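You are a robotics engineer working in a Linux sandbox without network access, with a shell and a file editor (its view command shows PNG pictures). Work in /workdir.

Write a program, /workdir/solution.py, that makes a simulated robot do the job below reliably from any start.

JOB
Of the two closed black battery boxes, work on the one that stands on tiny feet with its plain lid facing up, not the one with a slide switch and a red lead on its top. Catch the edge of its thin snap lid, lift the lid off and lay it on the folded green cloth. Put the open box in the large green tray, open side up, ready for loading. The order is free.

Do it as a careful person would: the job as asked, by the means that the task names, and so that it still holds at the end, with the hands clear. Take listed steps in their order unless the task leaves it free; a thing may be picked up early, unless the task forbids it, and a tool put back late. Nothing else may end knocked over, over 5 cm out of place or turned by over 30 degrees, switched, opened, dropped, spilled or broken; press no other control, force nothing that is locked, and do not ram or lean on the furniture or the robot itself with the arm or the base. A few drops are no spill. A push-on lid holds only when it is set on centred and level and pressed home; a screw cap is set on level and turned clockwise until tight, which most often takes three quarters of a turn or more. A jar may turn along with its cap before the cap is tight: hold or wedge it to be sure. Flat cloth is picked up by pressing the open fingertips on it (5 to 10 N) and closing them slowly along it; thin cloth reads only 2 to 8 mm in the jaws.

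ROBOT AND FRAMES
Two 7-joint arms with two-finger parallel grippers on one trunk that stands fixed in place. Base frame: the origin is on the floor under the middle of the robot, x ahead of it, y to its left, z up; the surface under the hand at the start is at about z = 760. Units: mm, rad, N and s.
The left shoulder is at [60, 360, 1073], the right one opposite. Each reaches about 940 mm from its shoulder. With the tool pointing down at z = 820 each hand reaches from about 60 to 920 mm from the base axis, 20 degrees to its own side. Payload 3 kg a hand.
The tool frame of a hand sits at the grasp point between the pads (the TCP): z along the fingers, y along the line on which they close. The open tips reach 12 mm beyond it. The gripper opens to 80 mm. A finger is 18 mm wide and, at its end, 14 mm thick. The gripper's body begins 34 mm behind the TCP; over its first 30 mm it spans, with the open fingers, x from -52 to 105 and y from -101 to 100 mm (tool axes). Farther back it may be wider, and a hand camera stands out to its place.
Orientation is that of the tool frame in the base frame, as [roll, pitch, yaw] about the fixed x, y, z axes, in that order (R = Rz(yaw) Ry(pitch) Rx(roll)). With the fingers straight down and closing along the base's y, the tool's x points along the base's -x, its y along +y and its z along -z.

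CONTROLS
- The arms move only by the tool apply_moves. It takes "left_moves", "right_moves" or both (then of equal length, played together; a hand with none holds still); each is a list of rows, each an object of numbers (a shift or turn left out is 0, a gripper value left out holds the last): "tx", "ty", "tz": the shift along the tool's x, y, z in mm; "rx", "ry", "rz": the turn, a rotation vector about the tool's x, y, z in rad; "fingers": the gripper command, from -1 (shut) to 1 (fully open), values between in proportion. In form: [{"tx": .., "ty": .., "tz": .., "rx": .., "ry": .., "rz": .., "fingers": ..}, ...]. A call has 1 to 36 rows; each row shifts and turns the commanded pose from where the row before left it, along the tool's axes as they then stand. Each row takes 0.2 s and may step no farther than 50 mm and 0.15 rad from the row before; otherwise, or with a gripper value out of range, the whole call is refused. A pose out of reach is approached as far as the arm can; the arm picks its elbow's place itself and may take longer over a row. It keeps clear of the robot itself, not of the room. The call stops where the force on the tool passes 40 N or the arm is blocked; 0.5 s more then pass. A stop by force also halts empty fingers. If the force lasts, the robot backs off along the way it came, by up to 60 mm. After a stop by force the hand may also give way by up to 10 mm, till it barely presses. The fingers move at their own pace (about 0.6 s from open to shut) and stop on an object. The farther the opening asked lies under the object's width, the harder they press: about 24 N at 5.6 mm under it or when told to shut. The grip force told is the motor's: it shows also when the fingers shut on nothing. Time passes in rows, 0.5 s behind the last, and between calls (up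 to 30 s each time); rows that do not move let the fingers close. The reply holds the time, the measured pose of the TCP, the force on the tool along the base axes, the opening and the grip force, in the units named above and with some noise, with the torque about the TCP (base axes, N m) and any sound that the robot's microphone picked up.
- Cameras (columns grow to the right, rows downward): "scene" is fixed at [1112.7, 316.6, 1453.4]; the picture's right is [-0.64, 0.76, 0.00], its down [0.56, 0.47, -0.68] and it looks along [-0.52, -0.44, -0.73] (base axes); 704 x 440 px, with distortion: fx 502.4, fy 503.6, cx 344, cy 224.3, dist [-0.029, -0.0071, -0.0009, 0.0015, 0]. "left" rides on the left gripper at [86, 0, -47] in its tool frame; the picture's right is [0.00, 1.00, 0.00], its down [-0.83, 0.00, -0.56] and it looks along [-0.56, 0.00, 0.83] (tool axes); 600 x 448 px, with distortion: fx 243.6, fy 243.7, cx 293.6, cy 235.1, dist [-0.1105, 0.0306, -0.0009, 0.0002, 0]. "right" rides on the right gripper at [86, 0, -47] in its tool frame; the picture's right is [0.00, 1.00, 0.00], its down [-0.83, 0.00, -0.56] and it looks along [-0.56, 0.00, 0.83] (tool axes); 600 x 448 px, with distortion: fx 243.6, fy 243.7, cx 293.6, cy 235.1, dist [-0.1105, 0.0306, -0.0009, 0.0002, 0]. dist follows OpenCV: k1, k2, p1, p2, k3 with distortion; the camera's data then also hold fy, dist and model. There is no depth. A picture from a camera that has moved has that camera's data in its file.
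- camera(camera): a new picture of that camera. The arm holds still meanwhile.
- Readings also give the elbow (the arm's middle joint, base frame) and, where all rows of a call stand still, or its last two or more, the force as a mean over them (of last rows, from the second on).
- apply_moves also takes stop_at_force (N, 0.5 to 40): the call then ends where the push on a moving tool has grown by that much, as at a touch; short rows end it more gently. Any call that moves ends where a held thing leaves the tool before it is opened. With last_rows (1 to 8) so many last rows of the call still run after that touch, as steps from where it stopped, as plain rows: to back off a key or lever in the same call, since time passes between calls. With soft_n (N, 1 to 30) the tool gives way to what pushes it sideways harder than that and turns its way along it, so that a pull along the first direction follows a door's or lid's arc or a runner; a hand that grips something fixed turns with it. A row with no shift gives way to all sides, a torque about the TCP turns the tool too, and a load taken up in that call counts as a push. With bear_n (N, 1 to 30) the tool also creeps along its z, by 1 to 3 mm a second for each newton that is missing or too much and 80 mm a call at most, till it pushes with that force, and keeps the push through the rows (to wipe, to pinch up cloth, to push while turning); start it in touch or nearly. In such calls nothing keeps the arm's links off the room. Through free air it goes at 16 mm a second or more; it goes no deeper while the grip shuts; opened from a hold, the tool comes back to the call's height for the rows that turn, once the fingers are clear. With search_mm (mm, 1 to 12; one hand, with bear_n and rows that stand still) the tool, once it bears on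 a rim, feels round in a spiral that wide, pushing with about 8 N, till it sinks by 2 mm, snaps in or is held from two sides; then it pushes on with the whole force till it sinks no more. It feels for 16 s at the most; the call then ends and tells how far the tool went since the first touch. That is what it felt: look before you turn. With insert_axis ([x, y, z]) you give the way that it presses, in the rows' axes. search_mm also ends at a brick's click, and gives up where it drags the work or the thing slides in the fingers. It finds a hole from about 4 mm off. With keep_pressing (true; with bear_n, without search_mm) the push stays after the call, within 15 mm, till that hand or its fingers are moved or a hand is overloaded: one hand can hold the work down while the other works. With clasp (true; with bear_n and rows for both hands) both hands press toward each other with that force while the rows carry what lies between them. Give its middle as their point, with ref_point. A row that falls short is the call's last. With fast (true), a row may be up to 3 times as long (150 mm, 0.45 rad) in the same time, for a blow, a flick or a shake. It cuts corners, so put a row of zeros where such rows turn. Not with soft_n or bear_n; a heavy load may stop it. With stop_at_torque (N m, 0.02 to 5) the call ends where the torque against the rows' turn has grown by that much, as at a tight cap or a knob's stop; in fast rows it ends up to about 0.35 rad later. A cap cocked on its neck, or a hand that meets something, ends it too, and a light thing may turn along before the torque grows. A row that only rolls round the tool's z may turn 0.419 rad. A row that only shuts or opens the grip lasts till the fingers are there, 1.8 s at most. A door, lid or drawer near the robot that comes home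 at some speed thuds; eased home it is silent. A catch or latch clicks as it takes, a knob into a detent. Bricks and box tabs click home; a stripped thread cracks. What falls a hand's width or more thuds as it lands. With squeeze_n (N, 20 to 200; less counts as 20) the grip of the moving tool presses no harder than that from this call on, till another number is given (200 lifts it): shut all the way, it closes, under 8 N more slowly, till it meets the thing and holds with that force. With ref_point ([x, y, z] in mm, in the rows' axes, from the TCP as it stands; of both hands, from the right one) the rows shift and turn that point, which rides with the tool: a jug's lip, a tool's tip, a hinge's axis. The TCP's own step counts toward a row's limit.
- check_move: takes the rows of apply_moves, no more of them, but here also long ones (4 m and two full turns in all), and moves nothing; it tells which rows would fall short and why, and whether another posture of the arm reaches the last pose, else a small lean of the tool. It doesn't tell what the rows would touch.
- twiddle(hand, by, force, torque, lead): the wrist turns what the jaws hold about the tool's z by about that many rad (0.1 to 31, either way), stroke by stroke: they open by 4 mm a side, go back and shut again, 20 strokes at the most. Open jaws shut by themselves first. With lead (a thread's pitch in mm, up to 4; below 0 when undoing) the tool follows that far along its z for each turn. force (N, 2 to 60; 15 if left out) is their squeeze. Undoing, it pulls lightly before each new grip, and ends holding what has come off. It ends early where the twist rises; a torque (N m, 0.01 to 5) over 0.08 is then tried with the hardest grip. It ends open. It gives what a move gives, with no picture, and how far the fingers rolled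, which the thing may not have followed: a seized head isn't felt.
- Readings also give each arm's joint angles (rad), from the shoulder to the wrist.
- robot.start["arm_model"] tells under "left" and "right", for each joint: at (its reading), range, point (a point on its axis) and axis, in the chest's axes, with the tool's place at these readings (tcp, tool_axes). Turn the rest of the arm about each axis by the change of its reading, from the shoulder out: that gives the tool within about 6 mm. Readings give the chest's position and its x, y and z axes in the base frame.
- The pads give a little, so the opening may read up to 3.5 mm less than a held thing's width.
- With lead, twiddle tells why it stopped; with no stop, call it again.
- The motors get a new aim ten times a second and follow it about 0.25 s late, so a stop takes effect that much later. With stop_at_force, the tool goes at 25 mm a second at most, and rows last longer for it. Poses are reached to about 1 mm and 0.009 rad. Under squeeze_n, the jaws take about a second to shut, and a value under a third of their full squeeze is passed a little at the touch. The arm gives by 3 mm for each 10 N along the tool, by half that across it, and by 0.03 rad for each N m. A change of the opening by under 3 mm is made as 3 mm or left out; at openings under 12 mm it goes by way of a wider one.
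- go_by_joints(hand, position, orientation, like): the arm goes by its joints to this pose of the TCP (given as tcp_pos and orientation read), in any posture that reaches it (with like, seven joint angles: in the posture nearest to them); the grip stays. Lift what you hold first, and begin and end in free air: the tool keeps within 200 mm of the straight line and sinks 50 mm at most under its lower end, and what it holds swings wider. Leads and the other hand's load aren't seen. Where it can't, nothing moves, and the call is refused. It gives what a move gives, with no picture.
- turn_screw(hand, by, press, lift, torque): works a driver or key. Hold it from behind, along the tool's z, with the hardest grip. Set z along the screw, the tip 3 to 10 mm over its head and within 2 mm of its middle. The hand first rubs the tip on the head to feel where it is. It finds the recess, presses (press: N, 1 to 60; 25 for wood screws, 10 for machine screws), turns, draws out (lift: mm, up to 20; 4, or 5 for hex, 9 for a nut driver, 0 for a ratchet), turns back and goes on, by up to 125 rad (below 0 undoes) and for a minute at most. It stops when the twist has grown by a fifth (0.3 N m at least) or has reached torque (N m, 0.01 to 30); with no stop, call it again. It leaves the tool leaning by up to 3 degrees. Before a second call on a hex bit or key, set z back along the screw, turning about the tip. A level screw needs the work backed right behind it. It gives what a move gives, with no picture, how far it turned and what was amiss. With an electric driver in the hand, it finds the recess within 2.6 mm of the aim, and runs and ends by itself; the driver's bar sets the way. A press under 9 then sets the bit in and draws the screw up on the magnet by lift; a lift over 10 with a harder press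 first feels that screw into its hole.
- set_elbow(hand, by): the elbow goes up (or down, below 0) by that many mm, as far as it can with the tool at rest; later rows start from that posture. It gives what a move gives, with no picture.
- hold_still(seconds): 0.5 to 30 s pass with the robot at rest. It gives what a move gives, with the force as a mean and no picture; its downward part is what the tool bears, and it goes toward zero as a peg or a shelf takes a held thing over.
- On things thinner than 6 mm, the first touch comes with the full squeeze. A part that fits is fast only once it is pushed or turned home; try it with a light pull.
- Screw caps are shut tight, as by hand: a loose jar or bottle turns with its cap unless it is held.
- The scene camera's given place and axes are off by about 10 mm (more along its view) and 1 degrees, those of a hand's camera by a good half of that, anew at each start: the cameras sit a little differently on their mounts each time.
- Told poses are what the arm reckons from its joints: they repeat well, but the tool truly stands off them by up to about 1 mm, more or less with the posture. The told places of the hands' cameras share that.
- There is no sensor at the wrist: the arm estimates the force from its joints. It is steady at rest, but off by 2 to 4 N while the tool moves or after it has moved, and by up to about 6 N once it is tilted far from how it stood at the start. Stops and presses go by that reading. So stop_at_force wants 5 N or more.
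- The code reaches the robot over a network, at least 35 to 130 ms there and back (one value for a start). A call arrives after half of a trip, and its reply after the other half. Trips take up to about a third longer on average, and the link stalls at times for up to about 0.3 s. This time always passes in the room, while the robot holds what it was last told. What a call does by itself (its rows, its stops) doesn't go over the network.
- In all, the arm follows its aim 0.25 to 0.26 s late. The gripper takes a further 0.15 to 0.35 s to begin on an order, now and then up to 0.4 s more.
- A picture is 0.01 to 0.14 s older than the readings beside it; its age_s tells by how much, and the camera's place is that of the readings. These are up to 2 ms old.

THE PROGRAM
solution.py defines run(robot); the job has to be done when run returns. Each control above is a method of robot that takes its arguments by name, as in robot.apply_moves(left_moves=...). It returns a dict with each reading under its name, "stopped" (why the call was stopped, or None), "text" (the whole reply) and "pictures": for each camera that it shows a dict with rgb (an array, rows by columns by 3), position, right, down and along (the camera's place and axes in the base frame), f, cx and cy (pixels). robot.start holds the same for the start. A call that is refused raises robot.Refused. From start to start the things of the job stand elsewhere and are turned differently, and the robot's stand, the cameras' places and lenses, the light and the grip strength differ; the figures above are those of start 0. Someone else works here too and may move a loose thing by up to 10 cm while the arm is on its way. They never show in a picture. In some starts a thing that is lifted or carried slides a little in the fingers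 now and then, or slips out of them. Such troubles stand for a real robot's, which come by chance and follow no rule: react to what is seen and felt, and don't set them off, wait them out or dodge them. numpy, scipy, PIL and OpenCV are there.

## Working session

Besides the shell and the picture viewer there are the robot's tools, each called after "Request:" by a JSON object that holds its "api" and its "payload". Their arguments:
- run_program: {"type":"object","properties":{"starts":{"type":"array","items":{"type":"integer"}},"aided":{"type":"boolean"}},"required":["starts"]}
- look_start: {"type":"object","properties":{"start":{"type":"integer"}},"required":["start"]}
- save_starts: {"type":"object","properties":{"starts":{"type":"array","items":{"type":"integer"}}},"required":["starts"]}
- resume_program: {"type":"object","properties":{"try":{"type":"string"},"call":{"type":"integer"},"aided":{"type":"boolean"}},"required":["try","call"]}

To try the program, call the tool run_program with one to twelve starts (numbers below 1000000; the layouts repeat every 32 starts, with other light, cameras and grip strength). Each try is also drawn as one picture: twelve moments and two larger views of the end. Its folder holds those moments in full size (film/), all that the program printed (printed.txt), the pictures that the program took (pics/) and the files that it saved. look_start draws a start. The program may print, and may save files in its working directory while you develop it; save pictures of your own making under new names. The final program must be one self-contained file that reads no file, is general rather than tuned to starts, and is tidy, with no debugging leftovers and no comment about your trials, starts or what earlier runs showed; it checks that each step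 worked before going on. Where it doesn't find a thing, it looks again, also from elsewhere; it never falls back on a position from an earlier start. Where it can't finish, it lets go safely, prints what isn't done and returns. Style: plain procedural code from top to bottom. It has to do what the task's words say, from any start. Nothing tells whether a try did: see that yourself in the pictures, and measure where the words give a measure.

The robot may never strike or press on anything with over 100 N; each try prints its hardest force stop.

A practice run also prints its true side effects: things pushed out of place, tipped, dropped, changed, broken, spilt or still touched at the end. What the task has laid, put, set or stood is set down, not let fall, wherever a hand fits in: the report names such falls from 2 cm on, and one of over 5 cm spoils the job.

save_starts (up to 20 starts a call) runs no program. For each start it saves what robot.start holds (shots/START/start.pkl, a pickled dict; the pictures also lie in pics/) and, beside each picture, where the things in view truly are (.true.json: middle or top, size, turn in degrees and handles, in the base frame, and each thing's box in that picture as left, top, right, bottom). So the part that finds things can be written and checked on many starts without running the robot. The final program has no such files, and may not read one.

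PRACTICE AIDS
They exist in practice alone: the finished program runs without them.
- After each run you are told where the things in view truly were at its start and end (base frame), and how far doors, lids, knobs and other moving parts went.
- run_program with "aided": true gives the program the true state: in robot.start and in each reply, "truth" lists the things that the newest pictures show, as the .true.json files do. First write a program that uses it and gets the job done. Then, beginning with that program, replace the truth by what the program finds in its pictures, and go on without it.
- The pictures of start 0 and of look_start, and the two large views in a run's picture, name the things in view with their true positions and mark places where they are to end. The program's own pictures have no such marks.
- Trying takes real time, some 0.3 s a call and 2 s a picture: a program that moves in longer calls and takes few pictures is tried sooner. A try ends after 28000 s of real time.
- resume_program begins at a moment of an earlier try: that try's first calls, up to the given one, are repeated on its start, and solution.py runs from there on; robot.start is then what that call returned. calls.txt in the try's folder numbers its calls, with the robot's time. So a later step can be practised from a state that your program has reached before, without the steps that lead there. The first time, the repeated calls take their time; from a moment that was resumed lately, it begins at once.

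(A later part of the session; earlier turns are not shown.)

View /workdir/runs/071_start142/film.png

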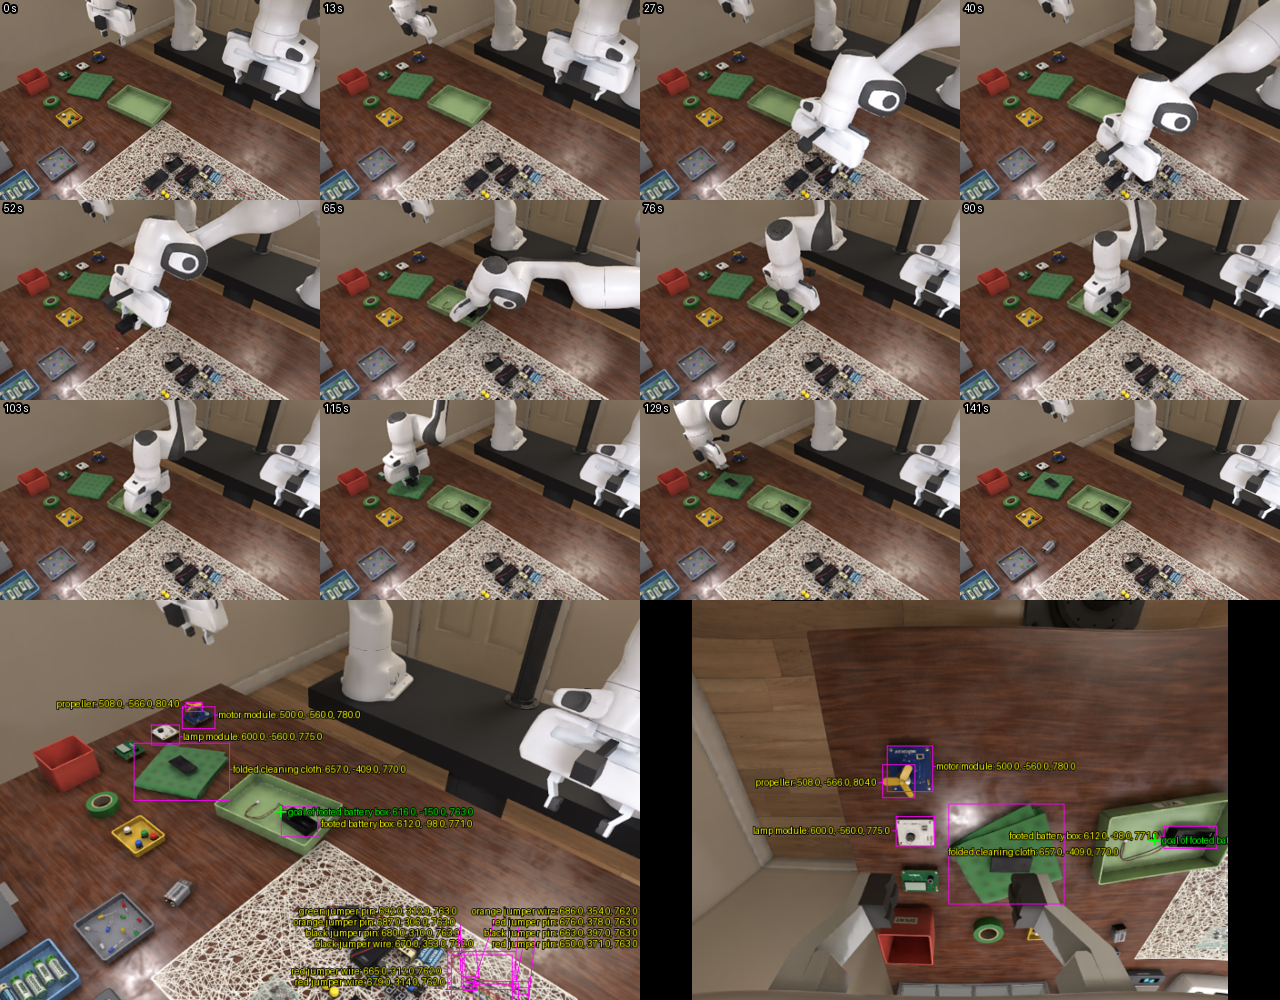

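View /workdir/runs/071_start144/film.png

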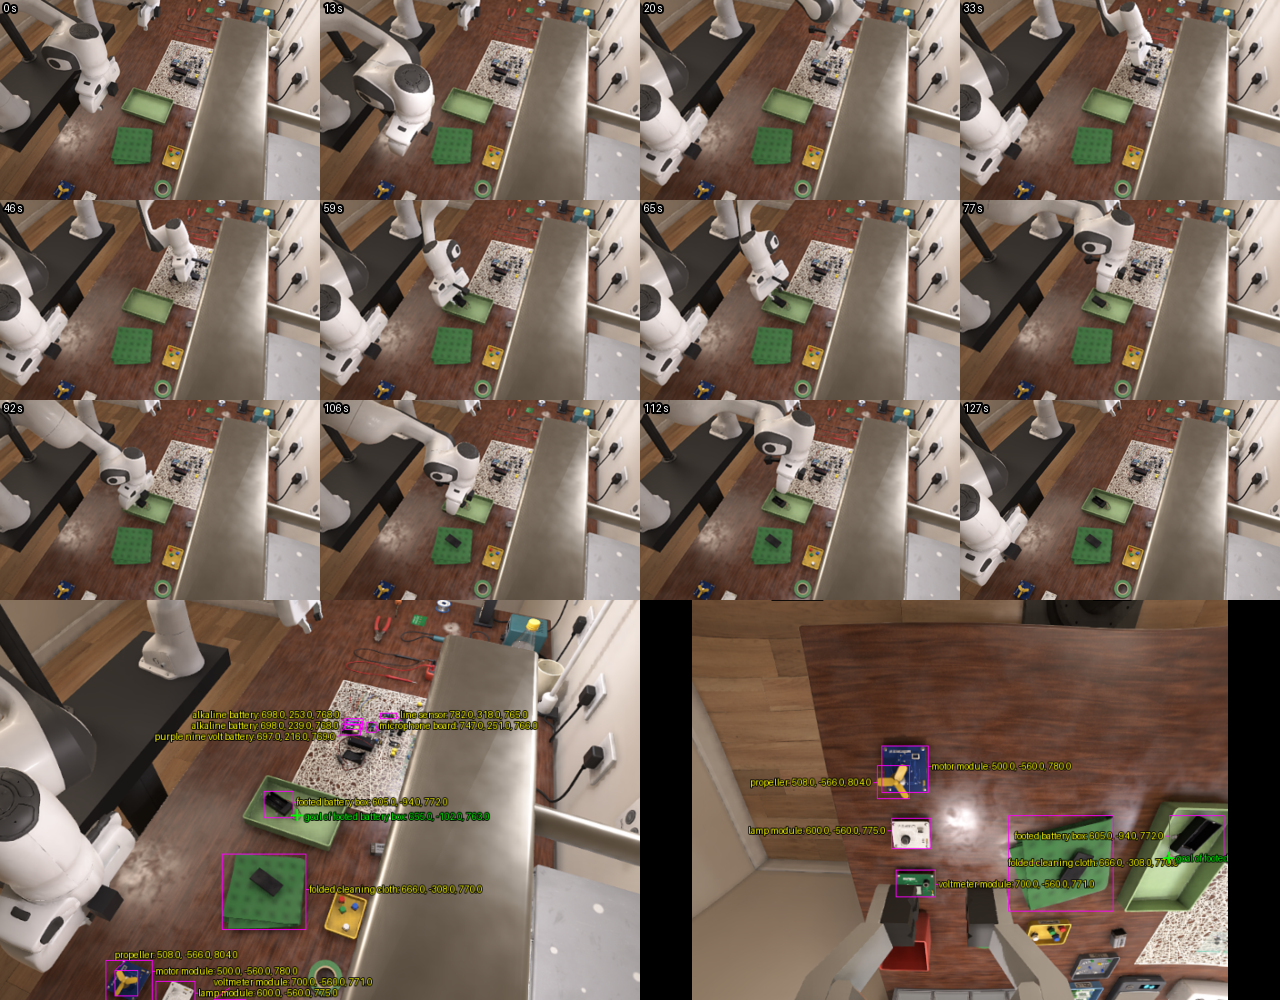

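View /workdir/runs/071_start146/film.png

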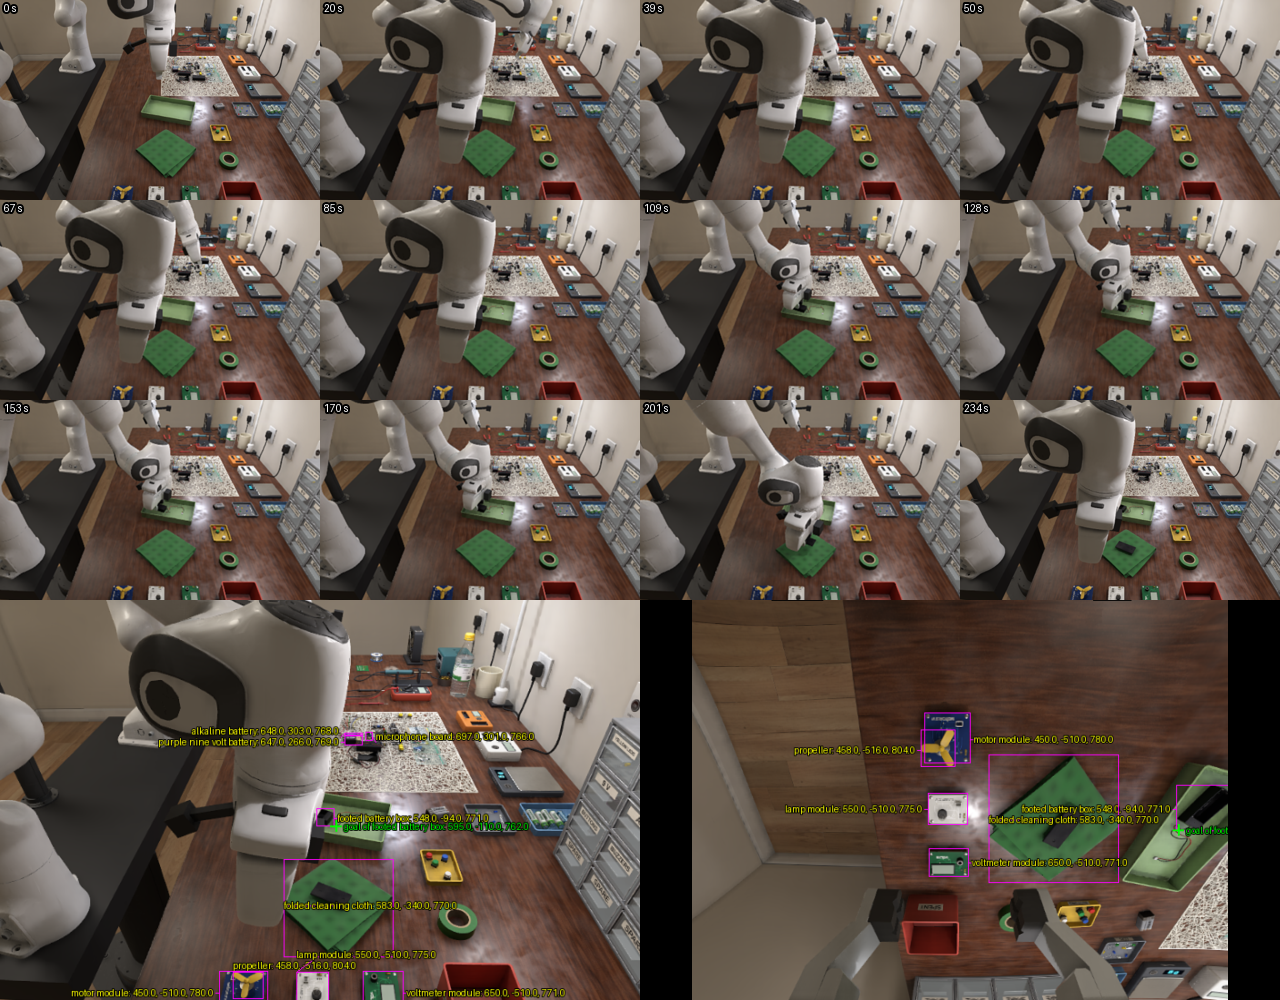

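View /workdir/runs/071_start143/film.png

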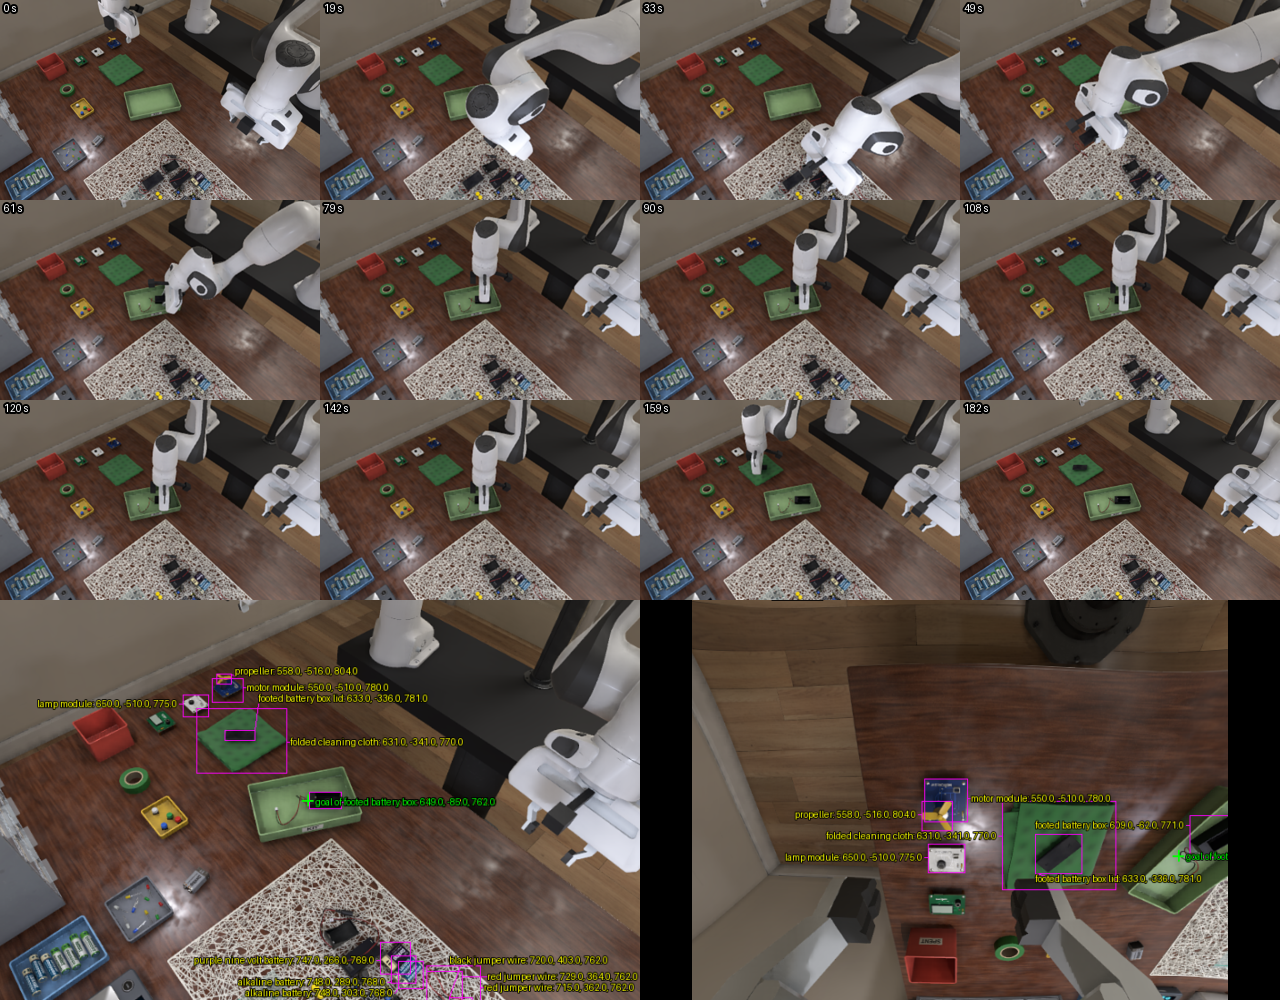

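View /workdir/runs/071_start141/film.png

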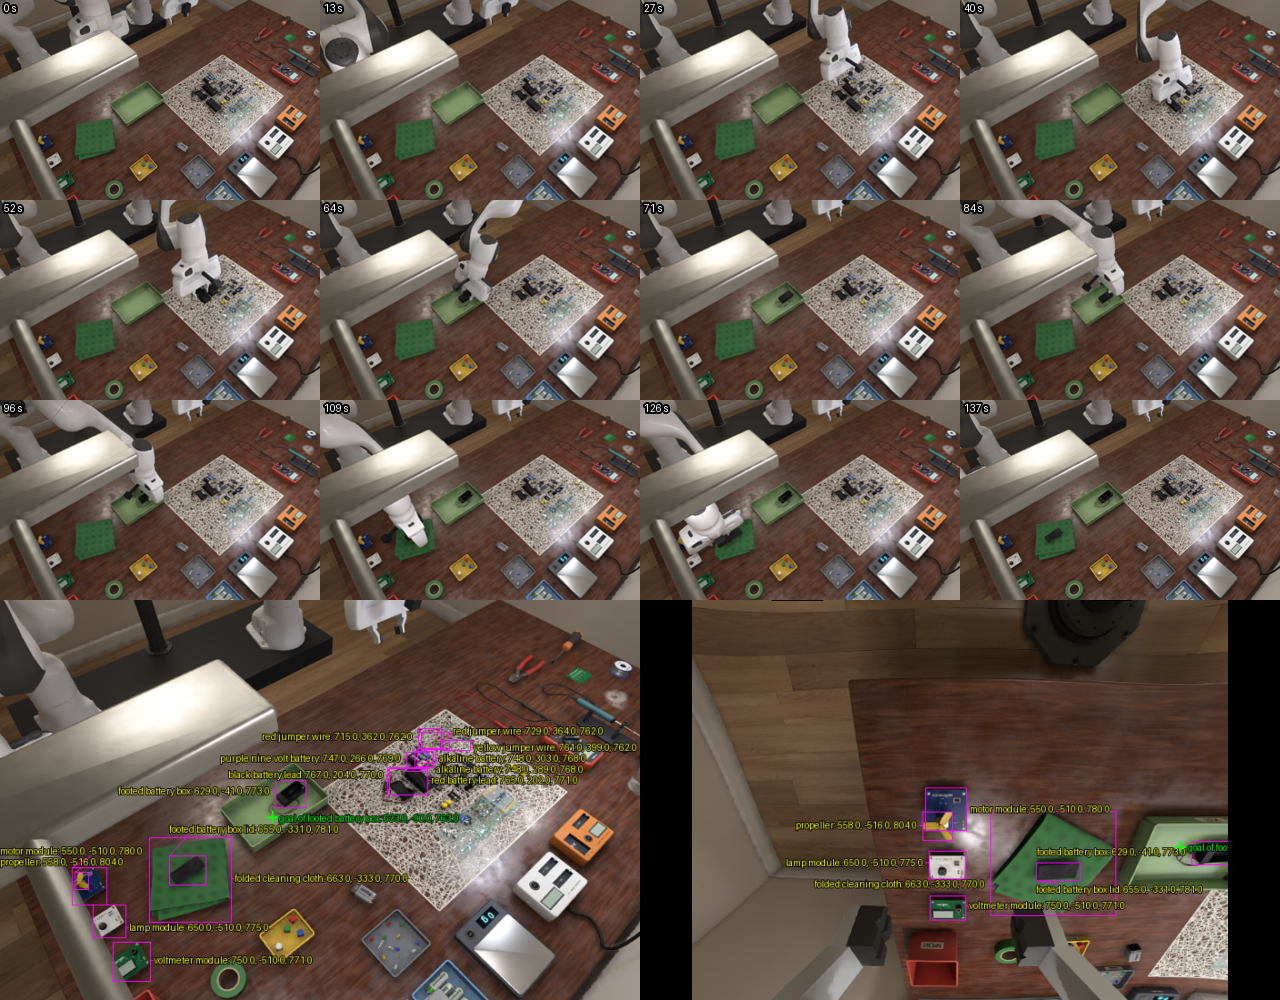

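```bash
cd /workdir; for s in 137 138 139 140 141 142 143 144 145 146 147 148; do echo "== $s: $(wc -l < runs/071_start$s/calls.txt) calls"; cat runs/071_start$s/printed.txt; done; ls runs/071_start146; head -30 runs/071_start146/calls.txt | cut -c1-200
```

```text
== 137: 88 calls
Done: the lid lies on the cloth
Done: the open box stands in the tray
== 138: 87 calls
Done: the lid lies on the cloth
Done: the open box stands in the tray
== 139: 86 calls
Done: the lid lies on the cloth
Done: the open box stands in the tray
== 140: 100 calls
Done: the lid lies on the cloth
Done: the open box stands in the tray
== 141: 83 calls
Done: the lid lies on the cloth
Done: the open box stands in the tray
== 142: 84 calls
Done: the lid lies on the cloth
Done: the open box stands in the tray
== 143: 126 calls
Done: the lid lies on the cloth
Done: the open box stands in the tray
== 144: 81 calls
Done: the lid lies on the cloth
Done: the open box stands in the tray
== 145: 94 calls
Done: the lid lies on the cloth
Done: the open box stands in the tray
== 146: 162 calls
Done: the lid lies on the cloth
Done: the open box stands in the tray
== 147: 84 calls
Done: the lid lies on the cloth
Done: the open box stands in the tray
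== 148: 85 calls
Done: the lid lies on the cloth
Done: the open box stands in the tray
calls.txt
film
film.png
pics
printed.txt
solution.py
1 2.4 s apply_moves
2 2.5 s camera
3 5.9 s apply_moves
4 6.0 s camera
5 9.4 s apply_moves
6 9.5 s camera
7 13.4 s apply_moves
8 13.5 s camera
9 17.9 s apply_moves
10 20.1 s apply_moves
11 20.2 s camera
12 23.6 s apply_moves
13 23.6 s camera
14 27.1 s apply_moves
15 27.1 s camera
16 28.7 s apply_moves
17 28.8 s camera
18 34.0 s apply_moves
19 34.1 s camera
20 35.7 s apply_moves
21 35.8 s camera
22 39.2 s apply_moves
23 39.3 s camera
24 40.6 s apply_moves
25 42.8 s apply_moves
26 44.4 s apply_moves
27 44.5 s camera
28 46.1 s apply_moves
29 47.3 s apply_moves
30 48.5 s apply_moves
```

```bash
cd /workdir; cat mont.py; for s in 140 141 143 145 146; do echo == $s; ls runs/071_start$s/pics | grep png | tr '\n' ' '; echo; done
```

```text
import sys,cv2,numpy as np
# mont.py out scale cols files...
out,sc,cols=sys.argv[1],float(sys.argv[2]),int(sys.argv[3])
ims=[]
for f in sys.argv[4:]:
    crop=None
    if '@' in f: f,c=f.split('@'); crop=[int(v) for v in c.split(',')]
    im=cv2.imread(f)
    if crop: im=im[crop[1]:crop[3],crop[0]:crop[2]]
    im=cv2.resize(im,None,fx=sc,fy=sc,interpolation=cv2.INTER_CUBIC if sc>1 else cv2.INTER_AREA)
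    cv2.putText(im,'/'.join(f.split('/')[-3::2]),(4,14),0,0.45,(0,255,255),1)
    ims.append(im)
H=max(i.shape[0] for i in ims);W=max(i.shape[1] for i in ims)
rows=(len(ims)+cols-1)//cols
M=np.zeros((rows*H,cols*W,3),np.uint8)
for k,i in enumerate(ims): M[k//cols*H:k//cols*H+i.shape[0],k%cols*W:k%cols*W+i.shape[1]]=i
cv2.imwrite(out,M)
== 140
000_left.png 000_right.png 000_scene.png 002_right.png 005_right.png 007_right.png 010_right.png 014_left.png 016_left.png 019_left.png 021_left.png 024_left.png 026_left.png 029_left.png 034_left.png 036_left.png 038_left.png 041_left.png 043_left.png 055_right.png 057_right.png 060_right.png 062_right.png 093_right.png 096_right.png 099_right.png 106_right.png 108_right.png 111_right.png 113_right.png 115_right.png 118_right.png 
== 141
000_left.png 000_right.png 000_scene.png 002_right.png 005_right.png 007_right.png 010_right.png 014_left.png 016_left.png 019_left.png 021_left.png 024_left.png 026_left.png 029_left.png 034_left.png 036_left.png 038_left.png 041_left.png 043_left.png 055_right.png 058_right.png 060_right.png 063_right.png 073_right.png 077_right.png 079_right.png 087_right.png 089_right.png 091_right.png 094_right.png 096_right.png 098_right.png 
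== 143
000_left.png 000_right.png 000_scene.png 002_right.png 005_right.png 007_right.png 010_right.png 014_left.png 016_left.png 019_left.png 021_left.png 024_left.png 026_left.png 028_left.png 034_left.png 036_left.png 038_left.png 041_left.png 043_left.png 055_right.png 057_right.png 060_right.png 063_right.png 124_right.png 128_right.png 130_right.png 137_right.png 139_right.png 142_right.png 144_right.png 146_right.png 148_right.png 
== 145
000_left.png 000_right.png 000_scene.png 002_right.png 005_right.png 007_right.png 010_right.png 014_left.png 016_left.png 019_left.png 021_left.png 024_left.png 026_left.png 029_left.png 033_left.png 036_left.png 038_left.png 040_left.png 043_left.png 055_right.png 057_right.png 060_right.png 062_right.png 085_right.png 089_right.png 092_right.png 099_right.png 101_right.png 104_right.png 106_right.png 108_right.png 111_right.png 
== 146
000_left.png 000_right.png 000_scene.png 002_right.png 005_right.png 007_right.png 010_right.png 014_left.png 016_left.png 019_left.png 021_left.png 024_left.png 026_left.png 029_left.png 034_left.png 040_left.png 042_left.png 045_left.png 050_left.png 052_left.png 054_left.png 057_left.png 059_left.png 071_right.png 073_right.png 076_right.png 078_right.png 164_right.png 167_right.png 170_right.png 176_right.png 179_right.png 181_right.png 183_right.png 185_right.png 188_right.png 
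```

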